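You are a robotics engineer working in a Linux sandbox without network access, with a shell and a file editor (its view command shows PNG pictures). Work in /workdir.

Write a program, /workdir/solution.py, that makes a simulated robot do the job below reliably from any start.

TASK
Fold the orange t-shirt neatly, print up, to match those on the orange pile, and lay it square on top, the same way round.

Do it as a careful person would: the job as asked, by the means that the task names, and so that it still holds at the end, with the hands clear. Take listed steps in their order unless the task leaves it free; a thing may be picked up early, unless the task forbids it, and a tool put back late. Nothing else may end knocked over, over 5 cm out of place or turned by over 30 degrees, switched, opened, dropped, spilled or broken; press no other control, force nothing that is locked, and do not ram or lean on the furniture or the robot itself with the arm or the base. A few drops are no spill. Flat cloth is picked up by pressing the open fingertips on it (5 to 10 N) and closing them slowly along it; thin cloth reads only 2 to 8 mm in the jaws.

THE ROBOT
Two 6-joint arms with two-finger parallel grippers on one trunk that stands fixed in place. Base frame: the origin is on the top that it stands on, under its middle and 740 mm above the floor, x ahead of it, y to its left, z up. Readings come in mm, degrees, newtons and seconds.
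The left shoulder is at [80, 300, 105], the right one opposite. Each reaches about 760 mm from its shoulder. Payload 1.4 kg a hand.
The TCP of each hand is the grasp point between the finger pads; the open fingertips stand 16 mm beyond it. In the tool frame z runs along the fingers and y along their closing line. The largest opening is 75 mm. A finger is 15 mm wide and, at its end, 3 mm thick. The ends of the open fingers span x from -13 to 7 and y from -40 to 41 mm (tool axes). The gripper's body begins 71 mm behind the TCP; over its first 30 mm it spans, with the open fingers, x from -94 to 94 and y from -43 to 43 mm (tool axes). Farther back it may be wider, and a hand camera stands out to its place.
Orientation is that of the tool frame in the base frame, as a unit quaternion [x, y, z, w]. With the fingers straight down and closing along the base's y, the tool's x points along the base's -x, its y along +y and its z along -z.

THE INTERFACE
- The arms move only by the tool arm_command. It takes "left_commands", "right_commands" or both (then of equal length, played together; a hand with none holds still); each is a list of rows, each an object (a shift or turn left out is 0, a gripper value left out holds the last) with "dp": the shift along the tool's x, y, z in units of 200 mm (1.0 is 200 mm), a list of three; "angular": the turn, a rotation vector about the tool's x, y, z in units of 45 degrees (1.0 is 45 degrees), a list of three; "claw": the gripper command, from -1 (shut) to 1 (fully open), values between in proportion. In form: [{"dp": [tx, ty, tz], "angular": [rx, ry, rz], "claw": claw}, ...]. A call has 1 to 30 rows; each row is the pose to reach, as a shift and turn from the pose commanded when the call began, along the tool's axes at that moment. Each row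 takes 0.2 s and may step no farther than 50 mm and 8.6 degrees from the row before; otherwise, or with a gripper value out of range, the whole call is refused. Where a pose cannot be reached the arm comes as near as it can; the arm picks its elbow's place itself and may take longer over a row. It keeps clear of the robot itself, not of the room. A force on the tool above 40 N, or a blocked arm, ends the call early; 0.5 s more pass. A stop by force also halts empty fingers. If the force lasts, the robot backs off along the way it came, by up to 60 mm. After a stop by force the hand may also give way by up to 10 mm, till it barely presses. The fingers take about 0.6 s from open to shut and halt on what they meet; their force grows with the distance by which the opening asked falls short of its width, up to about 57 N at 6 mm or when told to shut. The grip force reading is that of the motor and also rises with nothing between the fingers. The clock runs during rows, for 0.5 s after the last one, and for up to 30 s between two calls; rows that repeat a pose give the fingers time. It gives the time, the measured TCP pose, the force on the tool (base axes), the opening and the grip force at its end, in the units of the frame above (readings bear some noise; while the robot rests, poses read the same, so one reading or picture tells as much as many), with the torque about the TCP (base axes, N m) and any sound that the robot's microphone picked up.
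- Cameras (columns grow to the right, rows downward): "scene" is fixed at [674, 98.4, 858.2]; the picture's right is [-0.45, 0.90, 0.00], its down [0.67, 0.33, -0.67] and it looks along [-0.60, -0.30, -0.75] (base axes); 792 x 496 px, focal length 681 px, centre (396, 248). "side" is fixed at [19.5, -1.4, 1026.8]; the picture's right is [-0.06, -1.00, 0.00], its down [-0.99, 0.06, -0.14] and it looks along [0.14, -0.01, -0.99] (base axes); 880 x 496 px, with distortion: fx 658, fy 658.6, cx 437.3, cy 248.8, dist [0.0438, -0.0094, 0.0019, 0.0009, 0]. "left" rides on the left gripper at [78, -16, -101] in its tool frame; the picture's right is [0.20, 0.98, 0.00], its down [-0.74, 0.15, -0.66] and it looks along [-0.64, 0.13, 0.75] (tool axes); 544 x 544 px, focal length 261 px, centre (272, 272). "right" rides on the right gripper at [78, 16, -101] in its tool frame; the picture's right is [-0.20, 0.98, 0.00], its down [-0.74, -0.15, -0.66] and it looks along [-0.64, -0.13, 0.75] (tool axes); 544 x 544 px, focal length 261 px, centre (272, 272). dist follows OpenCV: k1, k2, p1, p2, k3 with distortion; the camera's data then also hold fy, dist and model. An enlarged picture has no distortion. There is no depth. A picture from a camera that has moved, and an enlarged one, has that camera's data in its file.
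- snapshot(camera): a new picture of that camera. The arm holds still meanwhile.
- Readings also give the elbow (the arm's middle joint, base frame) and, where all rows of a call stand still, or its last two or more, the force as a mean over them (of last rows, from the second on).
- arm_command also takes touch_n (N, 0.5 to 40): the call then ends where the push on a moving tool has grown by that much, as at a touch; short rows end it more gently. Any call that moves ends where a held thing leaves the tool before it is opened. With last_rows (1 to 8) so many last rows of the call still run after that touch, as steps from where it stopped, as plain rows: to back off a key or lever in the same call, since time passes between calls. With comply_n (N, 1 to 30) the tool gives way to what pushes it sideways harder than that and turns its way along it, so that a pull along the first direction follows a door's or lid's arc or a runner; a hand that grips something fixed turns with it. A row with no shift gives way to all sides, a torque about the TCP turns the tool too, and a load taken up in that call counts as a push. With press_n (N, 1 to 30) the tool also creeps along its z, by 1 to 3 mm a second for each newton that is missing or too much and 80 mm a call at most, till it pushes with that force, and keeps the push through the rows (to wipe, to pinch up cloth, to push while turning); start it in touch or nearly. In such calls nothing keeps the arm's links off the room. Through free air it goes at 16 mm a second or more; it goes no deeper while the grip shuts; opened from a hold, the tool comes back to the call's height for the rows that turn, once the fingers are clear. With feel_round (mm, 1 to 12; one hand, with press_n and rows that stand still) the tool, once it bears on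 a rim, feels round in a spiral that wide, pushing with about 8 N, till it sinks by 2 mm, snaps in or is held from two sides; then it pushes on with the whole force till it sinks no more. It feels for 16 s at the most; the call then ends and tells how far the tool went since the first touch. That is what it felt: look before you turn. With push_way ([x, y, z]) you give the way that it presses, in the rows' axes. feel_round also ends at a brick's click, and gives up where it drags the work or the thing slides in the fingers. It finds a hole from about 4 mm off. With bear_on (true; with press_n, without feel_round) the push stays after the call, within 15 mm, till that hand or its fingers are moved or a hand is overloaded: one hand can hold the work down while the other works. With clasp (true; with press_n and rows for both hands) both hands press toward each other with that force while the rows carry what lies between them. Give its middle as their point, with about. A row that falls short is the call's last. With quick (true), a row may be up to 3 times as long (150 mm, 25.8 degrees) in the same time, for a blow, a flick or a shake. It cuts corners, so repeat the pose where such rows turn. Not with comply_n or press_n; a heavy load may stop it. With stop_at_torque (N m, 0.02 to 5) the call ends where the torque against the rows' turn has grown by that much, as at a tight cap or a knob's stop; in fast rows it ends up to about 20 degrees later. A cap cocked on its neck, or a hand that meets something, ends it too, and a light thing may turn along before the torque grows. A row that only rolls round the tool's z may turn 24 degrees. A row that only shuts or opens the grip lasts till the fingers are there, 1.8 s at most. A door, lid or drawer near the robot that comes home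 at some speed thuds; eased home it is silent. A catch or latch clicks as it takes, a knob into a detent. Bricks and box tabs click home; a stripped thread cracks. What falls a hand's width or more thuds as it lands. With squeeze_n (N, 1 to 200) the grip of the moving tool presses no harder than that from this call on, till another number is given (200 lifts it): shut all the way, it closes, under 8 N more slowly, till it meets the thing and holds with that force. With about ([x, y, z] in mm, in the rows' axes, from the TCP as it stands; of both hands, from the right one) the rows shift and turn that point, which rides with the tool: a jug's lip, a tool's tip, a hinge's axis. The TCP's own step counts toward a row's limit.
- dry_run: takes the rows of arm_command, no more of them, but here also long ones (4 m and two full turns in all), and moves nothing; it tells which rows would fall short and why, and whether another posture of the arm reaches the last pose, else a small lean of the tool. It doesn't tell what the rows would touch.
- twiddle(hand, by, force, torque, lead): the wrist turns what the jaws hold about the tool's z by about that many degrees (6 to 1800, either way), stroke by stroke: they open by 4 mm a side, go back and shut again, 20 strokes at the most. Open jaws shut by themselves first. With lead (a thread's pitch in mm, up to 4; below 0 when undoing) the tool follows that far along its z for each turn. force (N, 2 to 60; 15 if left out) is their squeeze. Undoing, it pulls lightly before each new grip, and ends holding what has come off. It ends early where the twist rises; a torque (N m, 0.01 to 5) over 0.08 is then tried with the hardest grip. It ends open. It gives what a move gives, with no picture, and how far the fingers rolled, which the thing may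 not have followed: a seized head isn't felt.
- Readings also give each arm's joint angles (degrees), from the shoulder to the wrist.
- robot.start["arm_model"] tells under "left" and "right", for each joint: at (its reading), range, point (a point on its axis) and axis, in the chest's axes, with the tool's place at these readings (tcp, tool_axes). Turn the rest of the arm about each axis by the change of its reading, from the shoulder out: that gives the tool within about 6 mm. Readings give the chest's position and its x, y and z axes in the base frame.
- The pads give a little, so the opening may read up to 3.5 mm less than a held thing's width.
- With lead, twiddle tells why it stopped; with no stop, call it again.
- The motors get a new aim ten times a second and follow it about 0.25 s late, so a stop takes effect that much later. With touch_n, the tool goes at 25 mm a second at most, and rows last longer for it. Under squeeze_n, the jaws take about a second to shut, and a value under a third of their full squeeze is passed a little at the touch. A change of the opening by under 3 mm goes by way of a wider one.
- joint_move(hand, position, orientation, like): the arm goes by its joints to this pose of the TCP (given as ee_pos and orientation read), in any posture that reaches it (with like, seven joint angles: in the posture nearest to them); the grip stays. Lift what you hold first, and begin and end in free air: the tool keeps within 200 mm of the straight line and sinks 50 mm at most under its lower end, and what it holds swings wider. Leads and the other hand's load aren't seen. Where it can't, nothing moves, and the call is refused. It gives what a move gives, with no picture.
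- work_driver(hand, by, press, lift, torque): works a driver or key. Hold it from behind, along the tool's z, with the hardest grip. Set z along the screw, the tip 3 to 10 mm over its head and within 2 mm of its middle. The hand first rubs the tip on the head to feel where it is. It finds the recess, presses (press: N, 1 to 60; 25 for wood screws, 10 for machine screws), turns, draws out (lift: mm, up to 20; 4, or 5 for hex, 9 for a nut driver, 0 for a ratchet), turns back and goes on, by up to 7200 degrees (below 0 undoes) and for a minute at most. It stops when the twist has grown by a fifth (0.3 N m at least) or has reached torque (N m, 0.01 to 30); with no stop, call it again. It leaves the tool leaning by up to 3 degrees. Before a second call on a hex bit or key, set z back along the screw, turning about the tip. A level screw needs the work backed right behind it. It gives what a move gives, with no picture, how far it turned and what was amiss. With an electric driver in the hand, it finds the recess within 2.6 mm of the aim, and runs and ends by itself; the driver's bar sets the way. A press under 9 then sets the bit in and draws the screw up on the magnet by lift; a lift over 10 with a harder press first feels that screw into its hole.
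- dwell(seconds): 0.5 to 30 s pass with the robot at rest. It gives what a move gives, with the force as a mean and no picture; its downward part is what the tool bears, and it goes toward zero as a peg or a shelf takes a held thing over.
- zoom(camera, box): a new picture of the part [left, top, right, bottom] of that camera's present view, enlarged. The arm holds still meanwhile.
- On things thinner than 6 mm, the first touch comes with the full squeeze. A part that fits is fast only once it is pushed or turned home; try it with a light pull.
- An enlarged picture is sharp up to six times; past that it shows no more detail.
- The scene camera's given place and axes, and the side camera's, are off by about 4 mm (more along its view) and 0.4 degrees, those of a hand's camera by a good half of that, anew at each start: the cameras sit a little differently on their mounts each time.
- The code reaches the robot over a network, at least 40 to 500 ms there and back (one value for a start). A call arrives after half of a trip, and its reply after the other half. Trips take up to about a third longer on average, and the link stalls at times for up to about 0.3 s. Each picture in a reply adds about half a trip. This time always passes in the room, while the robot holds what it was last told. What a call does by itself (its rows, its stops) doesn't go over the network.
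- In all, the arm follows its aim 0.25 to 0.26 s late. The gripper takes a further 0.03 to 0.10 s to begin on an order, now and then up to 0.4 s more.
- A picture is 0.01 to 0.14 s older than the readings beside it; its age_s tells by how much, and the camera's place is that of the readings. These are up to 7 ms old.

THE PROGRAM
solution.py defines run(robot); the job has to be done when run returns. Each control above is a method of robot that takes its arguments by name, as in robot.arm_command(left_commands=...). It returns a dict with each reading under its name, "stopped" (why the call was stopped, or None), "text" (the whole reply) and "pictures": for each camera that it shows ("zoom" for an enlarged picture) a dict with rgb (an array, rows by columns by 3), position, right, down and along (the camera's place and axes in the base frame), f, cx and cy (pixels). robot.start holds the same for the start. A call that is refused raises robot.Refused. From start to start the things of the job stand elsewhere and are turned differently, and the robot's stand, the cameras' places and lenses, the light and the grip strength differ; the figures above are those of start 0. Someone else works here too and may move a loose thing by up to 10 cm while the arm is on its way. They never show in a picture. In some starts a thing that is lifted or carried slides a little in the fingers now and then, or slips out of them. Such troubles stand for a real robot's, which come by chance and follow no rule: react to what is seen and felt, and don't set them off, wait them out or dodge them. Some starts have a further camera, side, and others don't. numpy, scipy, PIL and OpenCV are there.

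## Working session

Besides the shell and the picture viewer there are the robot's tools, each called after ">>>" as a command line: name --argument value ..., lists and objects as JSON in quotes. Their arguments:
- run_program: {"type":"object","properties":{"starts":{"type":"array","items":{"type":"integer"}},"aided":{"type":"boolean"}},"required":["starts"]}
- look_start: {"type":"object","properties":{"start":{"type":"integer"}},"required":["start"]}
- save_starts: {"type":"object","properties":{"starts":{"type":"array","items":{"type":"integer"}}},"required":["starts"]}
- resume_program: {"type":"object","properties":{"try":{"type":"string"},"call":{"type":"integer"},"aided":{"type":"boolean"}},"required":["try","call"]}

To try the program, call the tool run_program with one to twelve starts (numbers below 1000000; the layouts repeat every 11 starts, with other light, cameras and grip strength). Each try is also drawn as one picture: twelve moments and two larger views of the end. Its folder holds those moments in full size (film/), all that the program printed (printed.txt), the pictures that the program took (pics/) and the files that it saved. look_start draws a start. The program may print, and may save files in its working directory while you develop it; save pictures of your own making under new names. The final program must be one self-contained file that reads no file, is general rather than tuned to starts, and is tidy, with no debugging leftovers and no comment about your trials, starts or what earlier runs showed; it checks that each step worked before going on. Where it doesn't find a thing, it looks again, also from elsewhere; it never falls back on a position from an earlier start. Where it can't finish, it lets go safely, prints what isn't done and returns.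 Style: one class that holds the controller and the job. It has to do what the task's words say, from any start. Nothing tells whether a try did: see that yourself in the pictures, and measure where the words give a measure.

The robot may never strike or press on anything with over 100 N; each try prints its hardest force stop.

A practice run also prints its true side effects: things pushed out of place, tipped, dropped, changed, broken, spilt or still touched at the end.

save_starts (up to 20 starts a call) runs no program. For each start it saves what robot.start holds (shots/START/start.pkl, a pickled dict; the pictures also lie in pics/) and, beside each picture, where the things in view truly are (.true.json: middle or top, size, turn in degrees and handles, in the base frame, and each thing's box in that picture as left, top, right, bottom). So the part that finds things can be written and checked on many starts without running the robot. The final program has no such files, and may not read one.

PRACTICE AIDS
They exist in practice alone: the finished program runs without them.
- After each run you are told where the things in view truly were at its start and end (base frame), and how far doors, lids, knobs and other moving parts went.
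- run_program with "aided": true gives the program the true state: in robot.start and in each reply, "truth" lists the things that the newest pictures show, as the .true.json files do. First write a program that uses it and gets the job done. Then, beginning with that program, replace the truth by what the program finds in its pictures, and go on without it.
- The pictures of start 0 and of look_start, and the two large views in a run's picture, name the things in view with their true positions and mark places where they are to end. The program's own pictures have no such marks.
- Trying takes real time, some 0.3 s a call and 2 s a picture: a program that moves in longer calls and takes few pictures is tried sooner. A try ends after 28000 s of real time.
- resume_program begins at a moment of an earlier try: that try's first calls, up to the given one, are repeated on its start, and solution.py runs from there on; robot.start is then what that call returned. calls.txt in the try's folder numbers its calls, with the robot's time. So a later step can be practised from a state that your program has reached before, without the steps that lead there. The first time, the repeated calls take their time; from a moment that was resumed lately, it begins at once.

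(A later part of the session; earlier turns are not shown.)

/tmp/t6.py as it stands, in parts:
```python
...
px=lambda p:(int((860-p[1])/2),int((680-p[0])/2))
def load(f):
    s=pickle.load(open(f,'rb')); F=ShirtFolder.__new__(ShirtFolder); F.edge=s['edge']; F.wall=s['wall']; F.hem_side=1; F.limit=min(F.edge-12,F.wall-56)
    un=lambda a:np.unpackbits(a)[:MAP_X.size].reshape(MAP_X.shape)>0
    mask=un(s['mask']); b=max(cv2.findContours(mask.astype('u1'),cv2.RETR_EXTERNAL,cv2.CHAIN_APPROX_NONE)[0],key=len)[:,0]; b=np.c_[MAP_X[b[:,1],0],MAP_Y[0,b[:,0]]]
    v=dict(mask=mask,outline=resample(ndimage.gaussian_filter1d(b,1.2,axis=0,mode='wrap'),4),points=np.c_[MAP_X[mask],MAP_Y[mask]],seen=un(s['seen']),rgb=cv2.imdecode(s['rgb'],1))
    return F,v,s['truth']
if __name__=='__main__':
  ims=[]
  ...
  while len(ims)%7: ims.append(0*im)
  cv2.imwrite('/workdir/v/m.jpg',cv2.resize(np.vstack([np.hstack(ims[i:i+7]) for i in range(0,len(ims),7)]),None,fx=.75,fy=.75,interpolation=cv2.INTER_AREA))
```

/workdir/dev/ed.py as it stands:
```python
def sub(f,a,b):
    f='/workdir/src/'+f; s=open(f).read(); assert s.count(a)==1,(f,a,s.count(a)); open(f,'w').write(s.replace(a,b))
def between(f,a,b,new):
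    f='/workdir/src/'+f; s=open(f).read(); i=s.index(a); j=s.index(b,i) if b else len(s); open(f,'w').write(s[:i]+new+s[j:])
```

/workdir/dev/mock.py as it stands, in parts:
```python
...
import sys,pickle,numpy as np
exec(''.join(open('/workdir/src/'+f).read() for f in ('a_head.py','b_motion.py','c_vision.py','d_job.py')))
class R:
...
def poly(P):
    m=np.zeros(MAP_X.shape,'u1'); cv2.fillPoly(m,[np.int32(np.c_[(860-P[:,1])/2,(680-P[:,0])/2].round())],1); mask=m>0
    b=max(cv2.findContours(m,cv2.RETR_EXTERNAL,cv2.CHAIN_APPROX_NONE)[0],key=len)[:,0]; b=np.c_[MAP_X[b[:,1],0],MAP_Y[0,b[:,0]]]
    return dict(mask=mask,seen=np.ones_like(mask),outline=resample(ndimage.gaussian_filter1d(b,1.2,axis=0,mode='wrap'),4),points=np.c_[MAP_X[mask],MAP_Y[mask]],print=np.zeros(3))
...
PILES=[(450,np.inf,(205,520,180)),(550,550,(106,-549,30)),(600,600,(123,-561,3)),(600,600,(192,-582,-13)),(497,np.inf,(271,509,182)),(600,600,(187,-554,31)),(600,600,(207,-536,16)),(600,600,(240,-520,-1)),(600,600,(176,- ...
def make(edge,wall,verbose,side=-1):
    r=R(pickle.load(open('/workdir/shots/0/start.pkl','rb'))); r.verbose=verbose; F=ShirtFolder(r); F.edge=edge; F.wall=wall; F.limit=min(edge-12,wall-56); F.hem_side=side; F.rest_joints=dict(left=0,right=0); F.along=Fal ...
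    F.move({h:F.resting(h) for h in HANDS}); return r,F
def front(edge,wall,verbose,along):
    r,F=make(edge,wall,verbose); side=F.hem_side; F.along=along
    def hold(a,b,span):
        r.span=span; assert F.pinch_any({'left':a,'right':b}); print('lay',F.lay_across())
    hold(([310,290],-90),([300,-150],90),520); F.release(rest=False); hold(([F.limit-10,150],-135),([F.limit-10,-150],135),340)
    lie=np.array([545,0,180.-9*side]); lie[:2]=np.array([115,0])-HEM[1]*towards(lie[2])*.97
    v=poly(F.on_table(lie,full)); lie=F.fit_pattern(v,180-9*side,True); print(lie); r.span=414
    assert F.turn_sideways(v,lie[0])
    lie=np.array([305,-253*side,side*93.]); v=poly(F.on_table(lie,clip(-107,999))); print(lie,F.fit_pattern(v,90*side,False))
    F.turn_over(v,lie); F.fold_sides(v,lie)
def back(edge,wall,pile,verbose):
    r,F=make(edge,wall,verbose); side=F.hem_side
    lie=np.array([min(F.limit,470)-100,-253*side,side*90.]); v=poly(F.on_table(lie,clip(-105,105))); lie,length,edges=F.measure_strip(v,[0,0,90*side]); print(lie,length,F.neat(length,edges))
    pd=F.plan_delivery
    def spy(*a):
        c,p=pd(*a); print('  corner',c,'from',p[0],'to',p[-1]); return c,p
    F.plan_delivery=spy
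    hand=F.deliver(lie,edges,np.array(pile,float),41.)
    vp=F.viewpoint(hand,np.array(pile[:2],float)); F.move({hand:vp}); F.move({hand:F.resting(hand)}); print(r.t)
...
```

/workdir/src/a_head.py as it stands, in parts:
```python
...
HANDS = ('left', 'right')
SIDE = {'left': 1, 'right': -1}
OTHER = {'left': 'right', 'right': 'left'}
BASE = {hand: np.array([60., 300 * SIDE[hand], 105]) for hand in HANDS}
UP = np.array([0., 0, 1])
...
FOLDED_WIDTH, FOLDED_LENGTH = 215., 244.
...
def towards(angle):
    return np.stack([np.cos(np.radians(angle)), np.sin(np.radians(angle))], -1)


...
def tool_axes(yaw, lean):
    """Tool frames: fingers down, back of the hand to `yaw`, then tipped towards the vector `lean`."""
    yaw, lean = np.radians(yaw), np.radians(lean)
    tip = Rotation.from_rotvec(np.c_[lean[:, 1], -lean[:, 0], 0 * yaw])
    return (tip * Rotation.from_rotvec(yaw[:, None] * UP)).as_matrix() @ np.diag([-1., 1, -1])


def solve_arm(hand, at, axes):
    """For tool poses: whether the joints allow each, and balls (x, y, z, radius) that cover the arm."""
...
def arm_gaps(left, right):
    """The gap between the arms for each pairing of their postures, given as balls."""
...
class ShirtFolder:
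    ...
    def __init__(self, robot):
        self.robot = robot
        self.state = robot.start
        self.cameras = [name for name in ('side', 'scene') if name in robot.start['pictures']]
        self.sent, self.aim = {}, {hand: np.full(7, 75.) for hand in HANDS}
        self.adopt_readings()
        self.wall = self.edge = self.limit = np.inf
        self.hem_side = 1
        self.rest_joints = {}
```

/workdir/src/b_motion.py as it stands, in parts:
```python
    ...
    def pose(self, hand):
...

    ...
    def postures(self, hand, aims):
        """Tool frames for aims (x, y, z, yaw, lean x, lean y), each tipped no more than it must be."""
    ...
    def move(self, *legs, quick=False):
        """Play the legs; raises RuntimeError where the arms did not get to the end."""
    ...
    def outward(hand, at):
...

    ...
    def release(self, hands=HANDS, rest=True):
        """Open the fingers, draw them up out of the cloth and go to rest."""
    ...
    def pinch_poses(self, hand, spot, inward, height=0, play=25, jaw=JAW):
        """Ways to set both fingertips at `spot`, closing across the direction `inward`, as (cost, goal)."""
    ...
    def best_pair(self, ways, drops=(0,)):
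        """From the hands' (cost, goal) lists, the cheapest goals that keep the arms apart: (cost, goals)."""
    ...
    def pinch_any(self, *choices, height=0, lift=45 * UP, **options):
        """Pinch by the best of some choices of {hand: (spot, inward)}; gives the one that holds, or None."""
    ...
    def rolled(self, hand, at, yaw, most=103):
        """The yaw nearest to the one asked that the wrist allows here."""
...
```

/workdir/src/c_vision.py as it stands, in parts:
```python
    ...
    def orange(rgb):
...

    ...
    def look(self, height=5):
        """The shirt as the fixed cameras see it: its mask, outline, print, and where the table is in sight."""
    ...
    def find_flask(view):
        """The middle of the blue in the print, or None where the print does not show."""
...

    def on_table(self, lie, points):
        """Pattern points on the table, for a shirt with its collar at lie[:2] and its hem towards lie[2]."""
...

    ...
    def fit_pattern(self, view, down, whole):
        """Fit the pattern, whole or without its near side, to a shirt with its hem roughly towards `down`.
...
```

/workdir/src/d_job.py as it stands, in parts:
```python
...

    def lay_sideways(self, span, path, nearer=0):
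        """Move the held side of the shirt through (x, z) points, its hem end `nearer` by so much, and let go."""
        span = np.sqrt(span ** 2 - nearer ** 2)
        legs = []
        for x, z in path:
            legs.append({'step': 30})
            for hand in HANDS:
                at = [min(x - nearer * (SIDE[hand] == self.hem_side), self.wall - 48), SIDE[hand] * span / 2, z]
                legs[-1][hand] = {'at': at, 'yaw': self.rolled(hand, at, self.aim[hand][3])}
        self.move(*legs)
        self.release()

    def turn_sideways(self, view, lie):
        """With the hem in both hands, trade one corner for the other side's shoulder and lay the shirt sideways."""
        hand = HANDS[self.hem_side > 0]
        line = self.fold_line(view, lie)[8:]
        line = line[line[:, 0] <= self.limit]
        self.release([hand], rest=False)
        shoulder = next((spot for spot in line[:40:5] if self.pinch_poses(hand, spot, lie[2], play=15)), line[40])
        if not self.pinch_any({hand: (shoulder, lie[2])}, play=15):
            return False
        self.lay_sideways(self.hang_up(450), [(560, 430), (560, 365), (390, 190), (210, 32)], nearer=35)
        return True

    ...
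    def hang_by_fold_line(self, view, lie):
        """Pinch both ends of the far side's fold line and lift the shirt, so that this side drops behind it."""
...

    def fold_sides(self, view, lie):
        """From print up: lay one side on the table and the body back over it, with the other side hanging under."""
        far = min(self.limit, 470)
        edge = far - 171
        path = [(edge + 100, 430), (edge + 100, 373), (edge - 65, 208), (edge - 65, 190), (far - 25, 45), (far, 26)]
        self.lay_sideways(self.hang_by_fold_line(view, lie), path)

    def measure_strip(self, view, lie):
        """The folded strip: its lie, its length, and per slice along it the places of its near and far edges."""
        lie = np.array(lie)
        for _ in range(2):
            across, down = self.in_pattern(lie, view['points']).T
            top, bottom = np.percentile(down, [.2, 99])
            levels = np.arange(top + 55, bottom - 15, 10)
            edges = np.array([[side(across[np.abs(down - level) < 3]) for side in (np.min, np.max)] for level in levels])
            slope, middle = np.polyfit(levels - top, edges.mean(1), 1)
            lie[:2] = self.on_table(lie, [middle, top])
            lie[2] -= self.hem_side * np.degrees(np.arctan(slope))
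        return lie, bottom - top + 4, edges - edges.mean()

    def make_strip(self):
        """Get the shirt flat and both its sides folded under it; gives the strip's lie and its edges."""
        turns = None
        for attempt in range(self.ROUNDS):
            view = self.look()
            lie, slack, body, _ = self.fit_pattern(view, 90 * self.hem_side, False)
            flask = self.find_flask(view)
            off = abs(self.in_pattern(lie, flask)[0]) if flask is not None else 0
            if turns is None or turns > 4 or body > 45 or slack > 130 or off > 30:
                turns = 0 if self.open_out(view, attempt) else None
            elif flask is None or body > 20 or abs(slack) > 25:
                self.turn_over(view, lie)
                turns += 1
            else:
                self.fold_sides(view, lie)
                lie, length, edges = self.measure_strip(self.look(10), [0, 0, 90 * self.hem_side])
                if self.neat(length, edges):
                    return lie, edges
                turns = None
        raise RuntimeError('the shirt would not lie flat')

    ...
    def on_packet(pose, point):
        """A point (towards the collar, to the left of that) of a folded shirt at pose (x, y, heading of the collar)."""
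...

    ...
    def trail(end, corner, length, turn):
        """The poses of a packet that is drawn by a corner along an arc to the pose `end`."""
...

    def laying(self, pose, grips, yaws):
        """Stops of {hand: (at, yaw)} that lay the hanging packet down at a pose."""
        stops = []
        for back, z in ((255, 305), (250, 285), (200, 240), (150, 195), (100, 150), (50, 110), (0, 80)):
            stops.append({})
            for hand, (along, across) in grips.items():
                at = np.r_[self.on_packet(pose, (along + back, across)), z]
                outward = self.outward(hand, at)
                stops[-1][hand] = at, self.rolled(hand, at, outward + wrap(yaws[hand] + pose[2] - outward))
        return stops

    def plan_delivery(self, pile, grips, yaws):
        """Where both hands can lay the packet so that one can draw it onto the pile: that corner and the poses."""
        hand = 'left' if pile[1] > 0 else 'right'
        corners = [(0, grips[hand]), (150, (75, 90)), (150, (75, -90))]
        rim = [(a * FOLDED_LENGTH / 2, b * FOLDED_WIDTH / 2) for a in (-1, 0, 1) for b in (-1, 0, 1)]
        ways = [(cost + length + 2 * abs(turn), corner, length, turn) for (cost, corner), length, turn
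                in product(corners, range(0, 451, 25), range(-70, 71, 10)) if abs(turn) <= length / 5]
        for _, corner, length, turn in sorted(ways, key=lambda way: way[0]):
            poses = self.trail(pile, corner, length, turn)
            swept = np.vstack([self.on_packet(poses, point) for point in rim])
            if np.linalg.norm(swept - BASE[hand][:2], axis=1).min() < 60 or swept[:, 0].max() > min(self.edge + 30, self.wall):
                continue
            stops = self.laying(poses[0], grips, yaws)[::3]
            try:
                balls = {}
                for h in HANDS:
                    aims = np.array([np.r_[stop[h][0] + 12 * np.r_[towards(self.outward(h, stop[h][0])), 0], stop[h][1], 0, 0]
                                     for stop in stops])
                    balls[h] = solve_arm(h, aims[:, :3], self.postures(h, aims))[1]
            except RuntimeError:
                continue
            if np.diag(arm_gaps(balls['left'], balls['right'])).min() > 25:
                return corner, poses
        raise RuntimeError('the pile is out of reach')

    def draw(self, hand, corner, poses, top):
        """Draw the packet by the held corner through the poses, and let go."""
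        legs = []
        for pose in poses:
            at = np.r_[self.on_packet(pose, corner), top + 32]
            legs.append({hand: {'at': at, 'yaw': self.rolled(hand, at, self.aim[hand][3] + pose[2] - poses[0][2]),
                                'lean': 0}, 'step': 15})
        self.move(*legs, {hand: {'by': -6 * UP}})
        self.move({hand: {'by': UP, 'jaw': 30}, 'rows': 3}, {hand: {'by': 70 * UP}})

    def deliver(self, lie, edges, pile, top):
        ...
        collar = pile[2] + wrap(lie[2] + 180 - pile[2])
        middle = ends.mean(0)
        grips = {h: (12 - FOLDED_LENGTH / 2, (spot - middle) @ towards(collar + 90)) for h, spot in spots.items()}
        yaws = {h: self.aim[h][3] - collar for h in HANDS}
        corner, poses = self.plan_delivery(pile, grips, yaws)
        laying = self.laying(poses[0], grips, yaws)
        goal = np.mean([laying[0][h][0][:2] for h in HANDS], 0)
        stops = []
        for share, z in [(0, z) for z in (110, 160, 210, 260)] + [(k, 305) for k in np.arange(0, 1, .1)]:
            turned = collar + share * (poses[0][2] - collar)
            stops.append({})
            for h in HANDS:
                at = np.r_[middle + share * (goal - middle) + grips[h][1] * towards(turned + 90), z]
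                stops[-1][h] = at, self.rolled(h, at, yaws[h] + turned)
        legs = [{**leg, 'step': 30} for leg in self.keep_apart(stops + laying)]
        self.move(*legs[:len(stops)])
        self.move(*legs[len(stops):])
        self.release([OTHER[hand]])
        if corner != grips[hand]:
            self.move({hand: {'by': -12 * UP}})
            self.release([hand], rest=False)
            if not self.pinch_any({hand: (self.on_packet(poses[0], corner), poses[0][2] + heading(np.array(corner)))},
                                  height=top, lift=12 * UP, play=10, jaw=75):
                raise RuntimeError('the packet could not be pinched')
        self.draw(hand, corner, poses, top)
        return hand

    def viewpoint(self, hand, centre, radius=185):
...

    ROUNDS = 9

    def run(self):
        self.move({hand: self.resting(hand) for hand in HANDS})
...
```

```bash
cd /workdir; grep -h "^pile" runs/012_start22/log.txt; tail -12 runs/012_start22/log.txt | cut -c1-400; python3 - <<'E'
import pickle,glob
d=pickle.load(open('/workdir/runs/012_start22/f_end.pkl','rb')); print(d['piles']); print(d['truth'])
E
cat runs/012_start22/printed.txt | tail; which gcc cc g++ clang tcc; python3 -c "import numba" 
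```

```text
pile {'name': 'folded orange t-shirt', 'centre': [205.0, 520.0, 31.0], 'size': [215.0, 244.0, 21.0], 'yaw': 90.0, 'tilt': 0, 'foot_top_z': [21.0, 41.0]}
   packet [289.4, -34.6] 275.0 215.4 276.2
#169 hover/travel 11 t=377/2059 l[288, -46, 83] F[0, 0, 1] w44.9 
#170 pinch/pinch 15 t=387/2117 l[295, -67, 60] F[-5, 8, -2] w4.3 
   PINCH True ('left', [290, -48], 4, [0, 0], 0)
#171 job/carry 30 t=394/2153 l[346, 392, 294] F[1, 1, 3] w3.9 
#172 job/carry 10 t=397/2168 l[96, 513, 288] F[2, -2, -5] w3.5 
#173 job/carry 13 t=400/2190 l[302, 511, 76] F[-6, -3, -1] w3.5 
#174 job/carry 5 t=402/2203 l[320, 528, 153] F[-2, -1, -1] w29.6 
#175 job/handview 11 t=405/2206 l[143, 560, 257] F[-1, 3, 3] w74.9 
#177 run/job 20 t=410/2210 l[320, 345, 359] F[-2, 1, -6] w44.9 
#178 run/job 7 t=413/2212 l[325, 65, 324] F[-3, 2, -7] w44.9 
END {'name': 'orange t-shirt', 'centre': [214.0, 533.0, 65.0], 'corners': [[294.0, 607.0, 64.0], [130.0, 648.0, 46.0], [130.0, 468.0, 58.0], [269.0, 415.0, 55.0]], 'top_z': 111.0, 'own_corners': [[218.0, 457.0, 43.0], [153.0, 621.0, 42.0], [179.0, 547.0, 75.0], [217.0, 561.0, 75.0]], 'lies_open': 0.22, 'neck': [126.0, 523.0, 70.0]}
{False: {'name': 'folded orange t-shirt', 'centre': [196.0, 516.0, 10.0], 'size': [215.0, 244.0, 21.0], 'yaw': 88.0, 'tilt': 0, 'foot_top_z': [-2.0, 22.0]}, True: {'name': 'folded orange t-shirt', 'centre': [205.0, 520.0, 31.0], 'size': [215.0, 244.0, 21.0], 'yaw': 90.0, 'tilt': 0, 'foot_top_z': [21.0, 41.0]}}
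{'name': 'orange t-shirt', 'centre': [214.0, 533.0, 65.0], 'corners': [[294.0, 607.0, 64.0], [130.0, 648.0, 46.0], [130.0, 468.0, 58.0], [269.0, 415.0, 55.0]], 'top_z': 111.0, 'own_corners': [[218.0, 457.0, 43.0], [153.0, 621.0, 42.0], [179.0, 547.0, 75.0], [217.0, 561.0, 75.0]], 'lies_open': 0.22, 'neck': [126.0, 523.0, 70.0]}
TROUBLE 43 the left hand cannot reach [227. 261. 200.   0.   0.   0.   0.]
TROUBLE 107 a move ended early (stopped in row 4 (right hand): the arm was blocked (arm near the robot's body); the commanded pose is now the measured one)
DONE 412.7which: no gcc in (/usr/local/sbin:/usr/local/bin:/usr/sbin:/usr/bin:/sbin:/bin)
which: no cc in (/usr/local/sbin:/usr/local/bin:/usr/sbin:/usr/bin:/sbin:/bin)
which: no g++ in (/usr/local/sbin:/usr/local/bin:/usr/sbin:/usr/bin:/sbin:/bin)
which: no clang in (/usr/local/sbin:/usr/local/bin:/usr/sbin:/usr/bin:/sbin:/bin)
which: no tcc in (/usr/local/sbin:/usr/local/bin:/usr/sbin:/usr/bin:/sbin:/bin)
Traceback (most recent call last):
  File "<string>", line 1, in <module>
    import numba
ModuleNotFoundError: No module named 'numba'
```

```bash
cd /workdir; cat > /tmp/t20.py <<'E'
import sys; sys.path.insert(0,'/workdir/dev')
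from mock import *
np.set_printoptions(precision=0,suppress=True,legacy='1.25')
r,F=make(600,600,False)
for close,name in ((90,'close along strip'),(0,'close across strip')):
  print(name)
  for xc in (300,335,370):
   for slant in (0,12,24):
    row=[]
    for y0 in (-60,0,60):
        c=np.array([xc,y0]); d=towards(-slant)*93
        # right pile: left near, right far
        inw=-90-slant+90-close
        ways={'left':F.pinch_poses('left',c-d,inw,play=10),'right':F.pinch_poses('right',c+d,inw,play=10)}
        cost,g=F.best_pair(ways,(-15,65))
        if g:
            B={h:solve_arm(h,g[h]['at'][None]-65*UP,tool_axes(np.array([g[h]['yaw']]),g[h]['lean'][None]))[1] for h in HANDS}
            row.append('%5.1f gap%3d L(%4d,%2d) R(%4d,%2d)'%(cost,arm_gaps(B['left'],B['right'])[0,0],g['left']['yaw'],np.linalg.norm(g['left']['lean']),g['right']['yaw'],np.linalg.norm(g['right']['lean'])))
        else: row.append('-')
    print(xc,slant,' | '.join(row))
E
python3 /tmp/t20.py; grep -n "inward" src/b_motion.py
```

```text
close along strip
300 0   3.3 gap 60 L( -90,35) R(  90,20) |   2.9 gap 58 L( -90,30) R(  89,25) |   2.7 gap 53 L( -90,30) R(  89,20)
300 12   2.6 gap 48 L(-102,25) R(  78,20) |   2.4 gap 46 L(-102,20) R(  78,20) |   2.2 gap 47 L(-102,20) R(  77,20)
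300 24   1.7 gap 51 L(-114, 5) R(  66,20) |   1.4 gap 54 L(-114,10) R(  66,15) |   1.5 gap 65 L(-114,10) R(  66,20)
335 0   3.6 gap 61 L( -89,35) R(  89,25) |   3.2 gap 52 L( -90,30) R(  90,25) |   3.2 gap 51 L( -90,25) R(  90,30)
335 12   2.9 gap 51 L(-102,30) R(  77,20) |   2.7 gap 46 L(-102,25) R(  78,20) |   2.5 gap 51 L(-102,25) R(  78,20)
335 24   2.4 gap 52 L(-114,24) R(  66,20) |   2.0 gap 48 L(-114,10) R(  66,20) |   1.9 gap 46 L(-114,15) R(  66,20)
370 0   3.9 gap 55 L( -90,35) R(  90,25) |   3.5 gap 59 L( -90,35) R(  90,25) |   3.6 gap 55 L( -90,25) R(  90,35)
370 12   3.1 gap 47 L(-102,30) R(  78,20) |   2.9 gap 53 L(-102,30) R(  77,20) |   2.8 gap 51 L(-102,20) R(  78,29)
370 24   2.5 gap 51 L(-114,24) R(  66,20) |   2.2 gap 47 L(-114,20) R(  66,20) |   2.3 gap 44 L(-114,10) R(  66,24)
close across strip
300 0   3.1 gap 35 L(-176,20) R(   0, 0) |   3.2 gap 42 L(   0,35) R(   0,10) |   4.1 gap 35 L(   0,35) R(   0,20)
300 12   2.2 gap 48 L( -12,30) R( -11, 0) |   2.4 gap 48 L( -12,29) R( -16, 0) |   3.6 gap 37 L( -12,35) R( -12,15)
300 24   1.5 gap 49 L( -24,19) R( -24,10) |   1.8 gap 47 L( -24,24) R( -24, 5) |   2.6 gap 48 L( -23,25) R( 152, 5)
335 0   4.6 gap 39 L(-172,20) R(   0,30) |   5.4 gap 34 L(  -4,35) R(   3,20) |   5.9 gap 33 L(  -8,35) R(   3,25)
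335 12   2.7 gap 45 L( -15,30) R( -12, 0) |   3.1 gap 42 L( -12,35) R( -12,10) |   4.3 gap 35 L( -12,34) R( -12,24)
335 24   1.9 gap 48 L( -24,24) R( -28, 5) |   2.6 gap 39 L( -24,30) R( -24, 5) |   4.1 gap 35 L( -24,35) R( -24,20)
370 0   5.8 gap 40 L(-168,20) R(   3,30) |  10.1 gap 31 L( -12,34) R(   3,20) |  10.2 gap 31 L(  -8,35) R(  11,30)
370 12   4.0 gap 40 L( -16,35) R( -12,10) |   4.0 gap 35 L( -11,35) R( -12,20) |   5.1 gap 36 L( -16,35) R(  -8,29)
370 24   2.5 gap 39 L( -24,30) R( -23, 5) |   3.5 gap 37 L( -23,35) R( -24,15) |   4.7 gap 32 L( -24,30) R( -20,30)
157:    def pinch_poses(self, hand, spot, inward, height=0, play=25, jaw=JAW):
158:        """Ways to set both fingertips at `spot`, closing across the direction `inward`, as (cost, goal)."""
162:        yaw = outward + wrap(inward + back + skew - outward)
232:        """Pinch by the best of some choices of {hand: (spot, inward)}; gives the one that holds, or None."""
```

```bash
cd /workdir; python3 - <<'E'
import sys; sys.path.insert(0,'dev')
from ed import *
between('d_job.py','    def lay_sideways','    def turn_sideways','''    def lay_sideways(self, span, path, slant=0):
        """Move the held side of the shirt through (x, z) points, all turned by `slant`, and let go."""
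        legs = []
        for x, z in path:
            legs.append({'step': 30})
            for hand in HANDS:
                at = np.r_[[340, 0] + (x - 340) * towards(slant) + SIDE[hand] * span / 2 * towards(90 + slant), z]
                at[0] = min(at[0], self.wall - 48)
                legs[-1][hand] = {'at': at, 'yaw': self.rolled(hand, at, self.aim[hand][3] + slant)}
        self.move(*legs)
        self.release()

''')
sub('d_job.py',"(210, 32)], nearer=35)","(195, 32)], 5 * self.hem_side)")
between('d_job.py','    def fold_sides','    def measure_strip','''    def fold_sides(self, view, lie):
        """From print up: lay one side on the table and the body back over it, with the other side hanging under.

        The strip is laid turned towards the pile, which gives both hands room at its middle.
        """
        far, slant = min(self.edge - 25, self.wall - 95, 445), 12 * self.pile_side
        path = [(far - 71, 430), (far - 71, 373), (far - 236, 208), (far - 236, 190), (far - 25, 45), (far, 26)]
        self.lay_sideways(self.hang_by_fold_line(view, lie), path, slant)
        return self.measure_strip(self.look(10), [0, 0, 90 * self.hem_side + slant])

''')
sub('d_job.py',"""                self.fold_sides(view, lie)
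                lie, length, edges = self.measure_strip(self.look(10), [0, 0, 90 * self.hem_side])
""","""                lie, length, edges = self.fold_sides(view, lie)
""")
sub('a_head.py',"self.hem_side = 1","self.hem_side = self.pile_side = -1")
s=open('dev/mock.py').read()
s=s.replace("def front(edge,wall,verbose,along):\n    r,F=make(edge,wall,verbose);","def front(edge,wall,verbose,along):\n    r,F=make(edge,wall,verbose); F.pile_side=1 if wall>1e4 else -1; F.look=lambda *a:poly(F.on_table(np.array([340,250,-90.]),clip(-105,105)));")
s=s.replace("lie=np.array([min(F.limit,470)-100,-253*side,side*90.]);","F.pile_side=np.sign(pile[1]); h=side*90.+12*F.pile_side; lie=np.r_[[min(edge-25,wall-95,445)-100,0]-253*towards(h),h];")
open('dev/mock.py','w').write(s)
E
python3 dev/mock.py fb 3 2>&1 | cut -c1-260 | sed -n '38,$p'
```

```text
  hang_up 4 gap 259@2 low 63 bad [0, 0] ([385, 210, 449], 58) ([385, -210, 449], 58) 
  lay_sideways 26 gap 161@26 low 63 bad [0, 0] ([200, 210, 31], 0) ([199, -211, 31], 0) 
  release 5 gap 161@4 low 63 bad [0, 0] ([200, 210, 87], 0) ([199, -211, 87], 0) 
  travel 19 gap 161@0 low 63 bad [0, 0] ([320, 344, 359], 43) ([320, -344, 359], 43) 
  travel 15 gap 190@14 low 63 bad [0, 0] ([409, 201, 69], 0) ([383, -203, 69], 0) 
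  pinch 15 gap 190@1 low 45 bad [0, 0] ([409, 201, 64], 0) ([383, -203, 64], 0) 
  hang_up 13 gap 190@1 low 63 bad [0, 0] ([385, 203, 449], 58) ([385, -203, 449], 58) 
  hang_up 1 gap 250@0 low 63 bad [0, 0] ([385, 223, 449], 58) ([385, -223, 449], 58) 
  hang_up 4 gap 259@2 low 63 bad [0, 0] ([385, 210, 449], 58) ([385, -210, 449], 58) 
  lay_sideways 27 gap 186@18 low 63 bad [0, 0] ([486, 184, 25], 0) ([398, -228, 25], 0) 
  release 5 gap 215@5 low 63 bad [0, 0] ([486, 184, 81], 0) ([398, -228, 81], 0) 
  travel 20 gap 215@0 low 63 bad [0, 0] ([320, 344, 359], 43) ([320, -344, 359], 43) 
== (600, 600) 1
lay False
lay True
(array([569.9,  72.8, 189. ]), -2.7802551686941213, 2.4892733, 2.8172393)
[305. 253. -93.] (array([306.4, 253. , -93.1]), -0.6593636331412006, 2.5377648, 2.1758122)
== (550, 550) 0
lay False
lay True
(array([569.9,  72.7, 189. ]), -2.821244487610181, 2.5390418, 2.795743)
[305. 253. -93.] (array([306.4, 253. , -93.1]), -0.6593636331412006, 2.5377648, 2.3717806)
== (550, 550) 1
lay False
lay True
(array([569.9,  72.7, 189. ]), -2.821244487610181, 2.5390418, 2.795743)
[305. 253. -93.] (array([306.4, 253. , -93.1]), -0.6593636331412006, 2.5377648, 2.3717806)
== (450, inf) 0
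lay False
lay True
(array([564.5,  71.6, 189. ]), 2.804198712728907, 2.608338, 4.340761)
[305. 253. -93.] (array([305.5, 253.7, -93.1]), -1.6405403505684473, 2.2275012, 0.0)
== (450, inf) 1
lay False
lay True
(array([564.5,  71.6, 189. ]), 2.804198712728907, 2.608338, 4.340761)
[305. 253. -93.] (array([305.5, 253.7, -93.1]), -1.6405403505684473, 2.2275012, 0.0)
== (497, inf) 0
lay False
lay True
(array([565.4,  71.9, 189. ]), 1.9574919567978646, 2.5971918, 4.243176)
[305. 253. -93.] (array([306.3, 253. , -93.1]), -0.8086465988908269, 2.4475398, 2.8743107)
== (497, inf) 1
lay False
lay True
(array([565.4,  71.9, 189. ]), 1.9574919567978646, 2.5971918, 4.243176)
[305. 253. -93.] (array([306.3, 253. , -93.1]), -0.8086465988908269, 2.4475398, 2.8743107)
== 0 (450, inf, (205, 520, 180))
[274 240 -78] 466.739794270382 True
  corner (75, -90) from [333.  366.4 180. ] to [205. 520. 180.]
54.99999999999999
== 1 (550, 550, (106, -549, 30))
[ 395  240 -101] 466.74726255487576 True
ERR        ~~~~^^^^^^^^^^^^^^^^^^^^^^^^^^^
  File "/workdir/dev/mock.py", line 66, in back
    hand=F.deliver(lie,edges,np.array(pile,float),41.)
  File "<string>", line 898, in deliver
  File "/workdir/dev/mock.py", line 64, in spy
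    c,p=pd(*a); print('  corner',c,'from',p[0],'to',p[-1]); return c,p
        ~~^^^^
  File "<string>", line 874, in plan_delivery
RuntimeError: the pile is out of reach

== 2 (600, 600, (123, -561, 3))
[ 395  240 -101] 466.74726255487576 True
  corner (-110.0, -91.45540009156505) from [ 306.6 -391.3    3. ] to [ 123. -561.    3.]
43.0
== 3 (600, 600, (192, -582, -13))
  make 7 gap 489@0 low 63 bad [0, 0] ([320, 345, 360], 43) ([320, -345, 359], 43) 
[ 395  240 -101] 466.74726255487576 True
  travel 10 gap 30@8 low 63 bad [0, 0] ([248, 13, 70], 34) ([433, -22, 69], 14) 
  pinch 16 gap 35@1 low 20 bad [0, 0] ([248, 13, 65], 34) ([433, -22, 64], 14) 
ERR        ~~~~^^^^^^^^^^^^^^^^^^^^^^^^^^^
  File "/workdir/dev/mock.py", line 66, in back
    hand=F.deliver(lie,edges,np.array(pile,float),41.)
  File "<string>", line 898, in deliver
  File "/workdir/dev/mock.py", line 64, in spy
    c,p=pd(*a); print('  corner',c,'from',p[0],'to',p[-1]); return c,p
        ~~^^^^
  File "<string>", line 874, in plan_delivery
RuntimeError: the pile is out of reach

== 4 (497, inf, (271, 509, 182))
[294 240 -78] 466.739794270382 True
  corner (75, -90) from [369.1 395.3 172. ] to [271. 509. 182.]
48.2
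== 5 (600, 600, (187, -554, 31))
[ 395  240 -101] 466.74726255487576 True
ERR        ~~~~^^^^^^^^^^^^^^^^^^^^^^^^^^^
  File "/workdir/dev/mock.py", line 66, in back
    hand=F.deliver(lie,edges,np.array(pile,float),41.)
  File "<string>", line 898, in deliver
  File "/workdir/dev/mock.py", line 64, in spy
    c,p=pd(*a); print('  corner',c,'from',p[0],'to',p[-1]); return c,p
        ~~^^^^
  File "<string>", line 874, in plan_delivery
RuntimeError: the pile is out of reach

== 6 (600, 600, (207, -536, 16))
[ 395  240 -101] 466.74726255487576 True
  corner (-110.0, -91.45540009156505) from [ 309.5 -394.1    6. ] to [ 207. -536.   16.]
40.8
== 7 (600, 600, (240, -520, -1))
[ 395  240 -101] 466.74726255487576 True
  corner (-110.0, -91.45540009156505) from [ 354.1 -421.5   19. ] to [ 240. -520.   -1.]
40.2
== 8 (600, 600, (176, -505, 17))
[ 395  240 -101] 466.74726255487576 True
ERR        ~~~~^^^^^^^^^^^^^^^^^^^^^^^^^^^
  File "/workdir/dev/mock.py", line 66, in back
    hand=F.deliver(lie,edges,np.array(pile,float),41.)
  File "<string>", line 898, in deliver
  File "/workdir/dev/mock.py", line 64, in spy
    c,p=pd(*a); print('  corner',c,'from',p[0],'to',p[-1]); return c,p
        ~~^^^^
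  File "<string>", line 874, in plan_delivery
RuntimeError: the pile is out of reach

== 9 (600, 600, (111, -567, -20))
[ 395  240 -101] 466.74726255487576 True
  corner (-110.0, -91.45540009156505) from [ 344.5 -426.2   20. ] to [ 111. -567.  -20.]
42.400000000000006
== 10 (600, 600, (180, -536, 30))
[ 395  240 -101] 466.74726255487576 True
ERR        ~~~~^^^^^^^^^^^^^^^^^^^^^^^^^^^
  File "/workdir/dev/mock.py", line 66, in back
    hand=F.deliver(lie,edges,np.array(pile,float),41.)
  File "<string>", line 898, in deliver
  File "/workdir/dev/mock.py", line 64, in spy
    c,p=pd(*a); print('  corner',c,'from',p[0],'to',p[-1]); return c,p
        ~~^^^^
  File "<string>", line 874, in plan_delivery
RuntimeError: the pile is out of reach
```

```bash
cd /workdir; cat > /tmp/t21.py <<'E'
import sys; sys.path.insert(0,'/workdir/dev')
from mock import *
r,F=make(600,600,False)
for z in (70,150,265,305):
  print('z',z)
  for y in range(-250,-481,-25):
    row=''
    for x in range(120,541,30):
        try:
            A=F.postures('left',np.array([[x,y,z,-80,0,0.]]))[0]; row+='%4d'%np.degrees(np.arccos(-A[2,2]))
        except RuntimeError: row+='   .'
    print(y,row)
print('    ',''.join('%4d'%x for x in range(120,541,30)))
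E
python3 /tmp/t21.py
```

```text
z 70
-250   28  29  31  32  34  35  38  42  45  48  52  55  59  65   .
-275   34  36  36  37  40  41  43  46  49  53  56  61  67   .   .
-300   40  40  41  43  45  46  49  52  55  58  62   .   .   .   .
-325   45  46  47  49  50  52  55  58  61  65   .   .   .   .   .
-350   50  52  53  55  56  58  61  64   .   .   .   .   .   .   .
-375   57  58  59  61  62  66   .   .   .   .   .   .   .   .   .
-400   64  65  67   .   .   .   .   .   .   .   .   .   .   .   .
-425    .   .   .   .   .   .   .   .   .   .   .   .   .   .   .
-450    .   .   .   .   .   .   .   .   .   .   .   .   .   .   .
-475    .   .   .   .   .   .   .   .   .   .   .   .   .   .   .
z 150
-250   37  39  40  40  43  45  46  49  52  55  58  63  67  73  79
-275   43  43  45  46  47  49  52  54  56  59  64  69  73  79  88
-300   48  48  49  50  52  55  56  59  63  66  70  75  81  90   .
-325   52  54  55  56  58  59  62  65  69  71  76  82  91   .   .
-350   58  59  60  61  64  66  69  72  75  79  85  97   .   .   .
-375   64  66  67  69  70  73  76  79  84  91   .   .   .   .   .
-400   71  71  73  75  77  80  85  90   .   .   .   .   .   .   .
-425   79  81  82  85  88  94   .   .   .   .   .   .   .   .   .
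-450   91  94  99   .   .   .   .   .   .   .   .   .   .   .   .
-475    .   .   .   .   .   .   .   .   .   .   .   .   .   .   .
z 265
-250   53  55  55  56  58  59  62  64  67  70  73  78  82  88  96
-275   58  59  59  61  62  64  67  69  71  75  79  84  88  97   .
-300   62  64  64  65  67  69  72  75  78  81  85  90  99   .   .
-325   67  69  70  70  73  75  76  79  83  87  92 102   .   .   .
-350   73  73  74  76  78  81  84  87  91  96 108   .   .   .   .
-375   79  79  81  82  85  88  91  96 103   .   .   .   .   .   .
-400   87  87  88  91  94  97 103   .   .   .   .   .   .   .   .
-425   96  97 100 104   .   .   .   .   .   .   .   .   .   .   .
-450    .   .   .   .   .   .   .   .   .   .   .   .   .   .   .
-475    .   .   .   .   .   .   .   .   .   .   .   .   .   .   .
z 305
-250   61  61  62  63  64  66  69  70  73  76  79  84  88  96 108
-275   64  65  66  67  69  70  73  74  78  81  85  90  96 108   .
-300   69  70  70  72  73  76  78  80  83  87  91  97 111   .   .
-325   73  74  76  78  79  81  84  87  90  94 100   .   .   .   .
-350   79  81  81  82  85  87  90  92  99 106   .   .   .   .   .
-375   85  86  88  90  91  94  99 105   .   .   .   .   .   .   .
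-400   93  94  96  99 102 108   .   .   .   .   .   .   .   .   .
-425  105 108 114   .   .   .   .   .   .   .   .   .   .   .   .
-450    .   .   .   .   .   .   .   .   .   .   .   .   .   .   .
-475    .   .   .   .   .   .   .   .   .   .   .   .   .   .   .
      120 150 180 210 240 270 300 330 360 390 420 450 480 510 540
```

```bash
cd /workdir; python3 - <<'E'
import sys; sys.path.insert(0,'dev')
from ed import *
sub('d_job.py',"((255, 305), (250, 285), (200, 240), (150, 195), (100, 150), (50, 110), (0, 80))","((215, 300), (215, 265), (170, 220), (125, 180), (80, 140), (40, 110), (0, 90))")
sub('d_job.py',"corners = [(0, grips[hand]), (150, (75, 90)), (150, (75, -90))]","corners = self.CORNERS(grips[hand])")
sub('d_job.py',"    ROUNDS = 9\n","    ROUNDS = 9\n    CORNERS = staticmethod(lambda own: [(0, own), (150, (75, 90)), (150, (75, -90))] + [(40, (-104, a)) for a in (-50, -25, 0, 25, 50)])\n")
sub('d_job.py',"range(0, 451, 25), range(-70, 71, 10))","range(0, 451, 15), range(-70, 71, 5))")
sub('d_job.py',"[(k, 305) for k","[(k, 300) for k")
E
cat > /tmp/t22.py <<'E'
import sys; sys.path.insert(0,'/workdir/dev')
from mock import *
np.set_printoptions(precision=0,suppress=True,legacy='1.25')
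for i,(e,w,p) in enumerate(PILES):
    r,F=make(e,w,False); p=np.array(p,float); left=p[1]>0
    grips={'left':(-110,-91. if left else 91.),'right':(-110,91. if left else -91.)}; yaws={h:-90 for h in HANDS}
    print(i,p)
    for c in [grips['left' if left else 'right'],(-104,-50),(-104,-25),(-104,0),(75,-90),(104,-90),(0,-90)]:
        F.CORNERS=lambda own:[(0,c)]
        try:
            _,P=F.plan_delivery(p,grips,yaws); print('    ',c,P[0],'len %.0f'%np.linalg.norm(F.on_packet(P[0],c)-F.on_packet(P[-1],c)))
        except RuntimeError: pass
E
time python3 /tmp/t22.py
```

```text
0 [205. 520. 180.]
     (75, -90) [302. 406. 185.] len 151
     (104, -90) [318. 422. 180.] len 150
1 [ 106. -549.   30.]
     (-104, -25) [ 324. -342.   30.] len 300
     (-104, 0) [ 356. -413.   25.] len 285
2 [ 123. -561.    3.]
     (-110, -91.0) [ 303. -402.   -2.] len 241
     (-104, -50) [ 341. -428.   13.] len 257
     (-104, -25) [ 413. -385.   48.] len 360
3 [ 192. -582.  -13.]
     (-110, -91.0) [ 415. -334.   52.] len 393
     (0, -90) [ 256. -366.  -28.] len 228
4 [271. 509. 182.]
     (75, -90) [343. 431. 167.] len 114
     (104, -90) [365. 433. 162.] len 138
     (0, -90) [279. 359. 192.] len 152
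5 [ 187. -554.   31.]
     (-104, -50) [ 302. -414.   -4.] len 206
     (-104, -25) [ 335. -427.   11.] len 203
     (-104, 0) [ 415. -409.   36.] len 270
6 [ 207. -536.   16.]
     (-110, -91.0) [ 313. -390.    6.] len 183
     (-104, -50) [ 341. -416.   16.] len 180
     (-104, -25) [ 362. -445.   21.] len 181
7 [ 240. -520.   -1.]
     (-110, -91.0) [ 345. -434.   14.] len 145
     (0, -90) [ 259. -340.  -31.] len 194
8 [ 176. -505.   17.]
     (-104, -50) [ 292. -408.   -8.] len 167
     (-104, -25) [ 344. -406.   17.] len 195
     (-104, 0) [ 362. -445.   22.] len 195
9 [ 111. -567.  -20.]
     (-110, -91.0) [ 357. -426.   15.] len 306
10 [ 180. -536.   30.]
     (-104, -50) [ 297. -398.   -5.] len 206
     (-104, -25) [ 343. -381.   30.] len 225
     (-104, 0) [ 364. -434.   25.] len 210
real	0m31.341s
user	0m31.423s
sys	0m0.075s
```

```bash
cd /workdir; python3 - <<'E'
import sys; sys.path.insert(0,'dev')
from ed import *
sub('d_job.py',"    CORNERS = staticmethod(lambda own: [(0, own), (150, (75, 90)), (150, (75, -90))] + [(40, (-104, a)) for a in (-50, -25, 0, 25, 50)])\n","")
between('d_job.py','    def plan_delivery','    def draw(','''    def beyond(self, pose, points):
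        """How far points lie outside a folded shirt at that pose."""
        local = (points - pose[:2]) @ towards(pose[2] + np.array([0, 90])).T
        return (np.abs(local) - [FOLDED_LENGTH / 2, FOLDED_WIDTH / 2]).max(-1)

    def plan_delivery(self, pile, grips, yaws):
        """Where both hands can lay the packet so that one can draw it onto the pile: its grip and the poses."""
        hand = 'left' if pile[1] > 0 else 'right'
        holds = [(-112, across) for across in (-50, -25, 0, 25, 50)] + list(product((0, 50, 90), (-98, 98)))
        rim = [(a * FOLDED_LENGTH / 2, b * FOLDED_WIDTH / 2) for a in (-1, 0, 1) for b in (-1, 0, 1)]
        ways = [(60 * (hold != grips[hand]) + length + 2 * abs(turn), hold, length, turn) for hold, length, turn
                in product(holds + [grips[hand]], range(0, 451, 15), range(-70, 71, 5)) if abs(turn) <= length / 5]
        for _, hold, length, turn in sorted(ways, key=lambda way: way[0]):
            poses = self.trail(pile, hold, length, turn)
            swept = np.vstack([self.on_packet(poses, point) for point in rim])
            if (np.linalg.norm(swept - BASE[hand][:2], axis=1).min() < 60 or swept[:, 0].max() > min(self.edge + 30, self.wall)
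                    or hold != grips[hand] and -15 < self.beyond(pile, self.on_packet(poses[0], hold)) < 40):
                continue
            stops = self.laying(poses[0], grips, yaws)[::3]
            if max(np.linalg.norm(stop[OTHER[hand]][0] - BASE[OTHER[hand]]) for stop in stops) > 770:
                continue
            try:
                balls = {}
                for h in HANDS:
                    aims = np.array([np.r_[stop[h][0] + 12 * np.r_[towards(self.outward(h, stop[h][0])), 0], stop[h][1], 0, 0]
                                     for stop in stops])
                    balls[h] = solve_arm(h, aims[:, :3], self.postures(h, aims))[1]
            except RuntimeError:
                continue
            if np.diag(arm_gaps(balls['left'], balls['right'])).min() > 25:
                return hold, poses
        raise RuntimeError('the pile is out of reach')

''')
between('d_job.py','        self.release([OTHER[hand]])\n        if corner','        self.draw(hand, corner','''        self.release([OTHER[hand]])
        self.stage('laid', poses[0])
        if corner != grips[hand]:
            self.move({hand: {'by': -12 * UP}})
            self.release([hand], rest=False)
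            spot, edge = self.on_packet(poses[0], corner), poses[0][2] + 90 * (corner[0] < -100)
            if not self.pinch_any({hand: (spot, edge)}, height=top * (self.beyond(pile, spot) < 0), lift=12 * UP, play=10):
                raise RuntimeError('the packet could not be pinched')
            self.stage('regrasp', poses[0])
''')
sub('d_job.py',"        self.move(*legs[len(stops):])\n","        self.stage('hang', np.r_[goal, 0])\n        self.move(*legs[len(stops):])\n")
sub('d_job.py',"    ROUNDS = 9\n","    ROUNDS = 9\n\n    def stage(self, *a):\n        pass\n")
E
time python3 dev/mock.py b 2>&1 | cut -c1-260
```

```text
== 0 (450, inf, (205, 520, 180))
[274 240 -78] 466.739794270382 True
  corner (90, -98) from [306.5 409.5 180. ] to [205. 520. 180.]
53.4
== 1 (550, 550, (106, -549, 30))
[ 395  240 -101] 466.74726255487576 True
  corner (-112, 0) from [ 356.3 -412.8   25. ] to [ 106. -549.   30.]
52.800000000000004
== 2 (600, 600, (123, -561, 3))
[ 395  240 -101] 466.74726255487576 True
  corner (-110.0, -91.45540009156505) from [ 302.8 -402.    -2. ] to [ 123. -561.    3.]
43.2
== 3 (600, 600, (192, -582, -13))
[ 395  240 -101] 466.74726255487576 True
  corner (-110.0, -91.45540009156505) from [ 418.2 -412.    22. ] to [ 192. -582.  -13.]
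42.199999999999996
== 4 (497, inf, (271, 509, 182))
[294 240 -78] 466.739794270382 True
  corner (50, -98) from [322.6 417.4 177. ] to [271. 509. 182.]
50.8
== 5 (600, 600, (187, -554, 31))
[ 395  240 -101] 466.74726255487576 True
  corner (-112, -25) from [ 337.1 -429.3   11. ] to [ 187. -554.   31.]
50.599999999999994
== 6 (600, 600, (207, -536, 16))
[ 395  240 -101] 466.74726255487576 True
  corner (-110.0, -91.45540009156505) from [ 312.7 -390.2    6. ] to [ 207. -536.   16.]
40.6
== 7 (600, 600, (240, -520, -1))
[ 395  240 -101] 466.74726255487576 True
  corner (-110.0, -91.45540009156505) from [ 344.4 -433.6   14. ] to [ 240. -520.   -1.]
40.6
== 8 (600, 600, (176, -505, 17))
[ 395  240 -101] 466.74726255487576 True
  corner (-112, -25) from [ 345.6 -408.7   17. ] to [ 176. -505.   17.]
49.599999999999994
== 9 (600, 600, (111, -567, -20))
[ 395  240 -101] 466.74726255487576 True
  corner (-110.0, -91.45540009156505) from [ 356.3 -425.9   15. ] to [ 111. -567.  -20.]
42.4
== 10 (600, 600, (180, -536, 30))
[ 395  240 -101] 466.74726255487576 True
  corner (-112, 0) from [ 363.8 -434.4   25. ] to [ 180. -536.   30.]
49.4
real	0m26.189s
user	0m25.581s
sys	0m0.259s
```

```bash
cd /workdir; cat > /tmp/t23.py <<'E'
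exec(open('/tmp/t6.py').read().split("if __name__")[0])
import re
ims=[]
for f in sorted(glob.glob('/workdir/runs/012_start*/v*.pkl'),key=lambda f:(int(f.split('start')[1].split('/')[0]),f)):
    F,v,T=load(f)
    if v['mask'].sum()*4<110000: continue
    rgb=v['rgb']; cloth=F.orange(rgb)&v['mask']
    v['print']=ndimage.binary_erosion(v['mask'],iterations=4)&~cloth&v['seen']&(rgb[...,2]>1.8*np.median(rgb[cloth][:,2]))
    fl=F.find_flask(v); red,_,blue=np.moveaxis(rgb.astype(float),-1,0)
    n=(v['print']&(blue>1.15*red)).sum(); n2=(ndimage.binary_erosion(v['mask'],iterations=4)&(blue>1.15*red)).sum()
    im=np.ascontiguousarray(rgb[...,::-1])
    if fl is not None: cv2.circle(im,px(fl),14,(0,255,0),2)
    im=im[20:310,260:600].copy(); cv2.putText(im,'%s %d %d %d'%(f.split('start')[1][:7],v['print'].sum(),n,n2),(3,20),0,.7,(0,255,255),2); ims.append(im)
print(len(ims)); ims=ims[::max(1,len(ims)//48+0)][:50]
while len(ims)%10: ims.append(0*im)
cv2.imwrite('/workdir/v/m.jpg',cv2.resize(np.vstack([np.hstack(ims[i:i+10]) for i in range(0,len(ims),10)]),None,fx=.55,fy=.55,interpolation=cv2.INTER_AREA))
F,v,T=load(glob.glob('/workdir/runs/012_start15/v112*.pkl')[0]); print(F.edge,F.fit_pattern(v,180,True))
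E
python3 /tmp/t23.py
```

```text
38
502.0 (array([626.08414037,  -5.40829048, 179.89298671]), np.float64(9.555605777207523), np.float32(15.270777), np.float32(37.671482))
```

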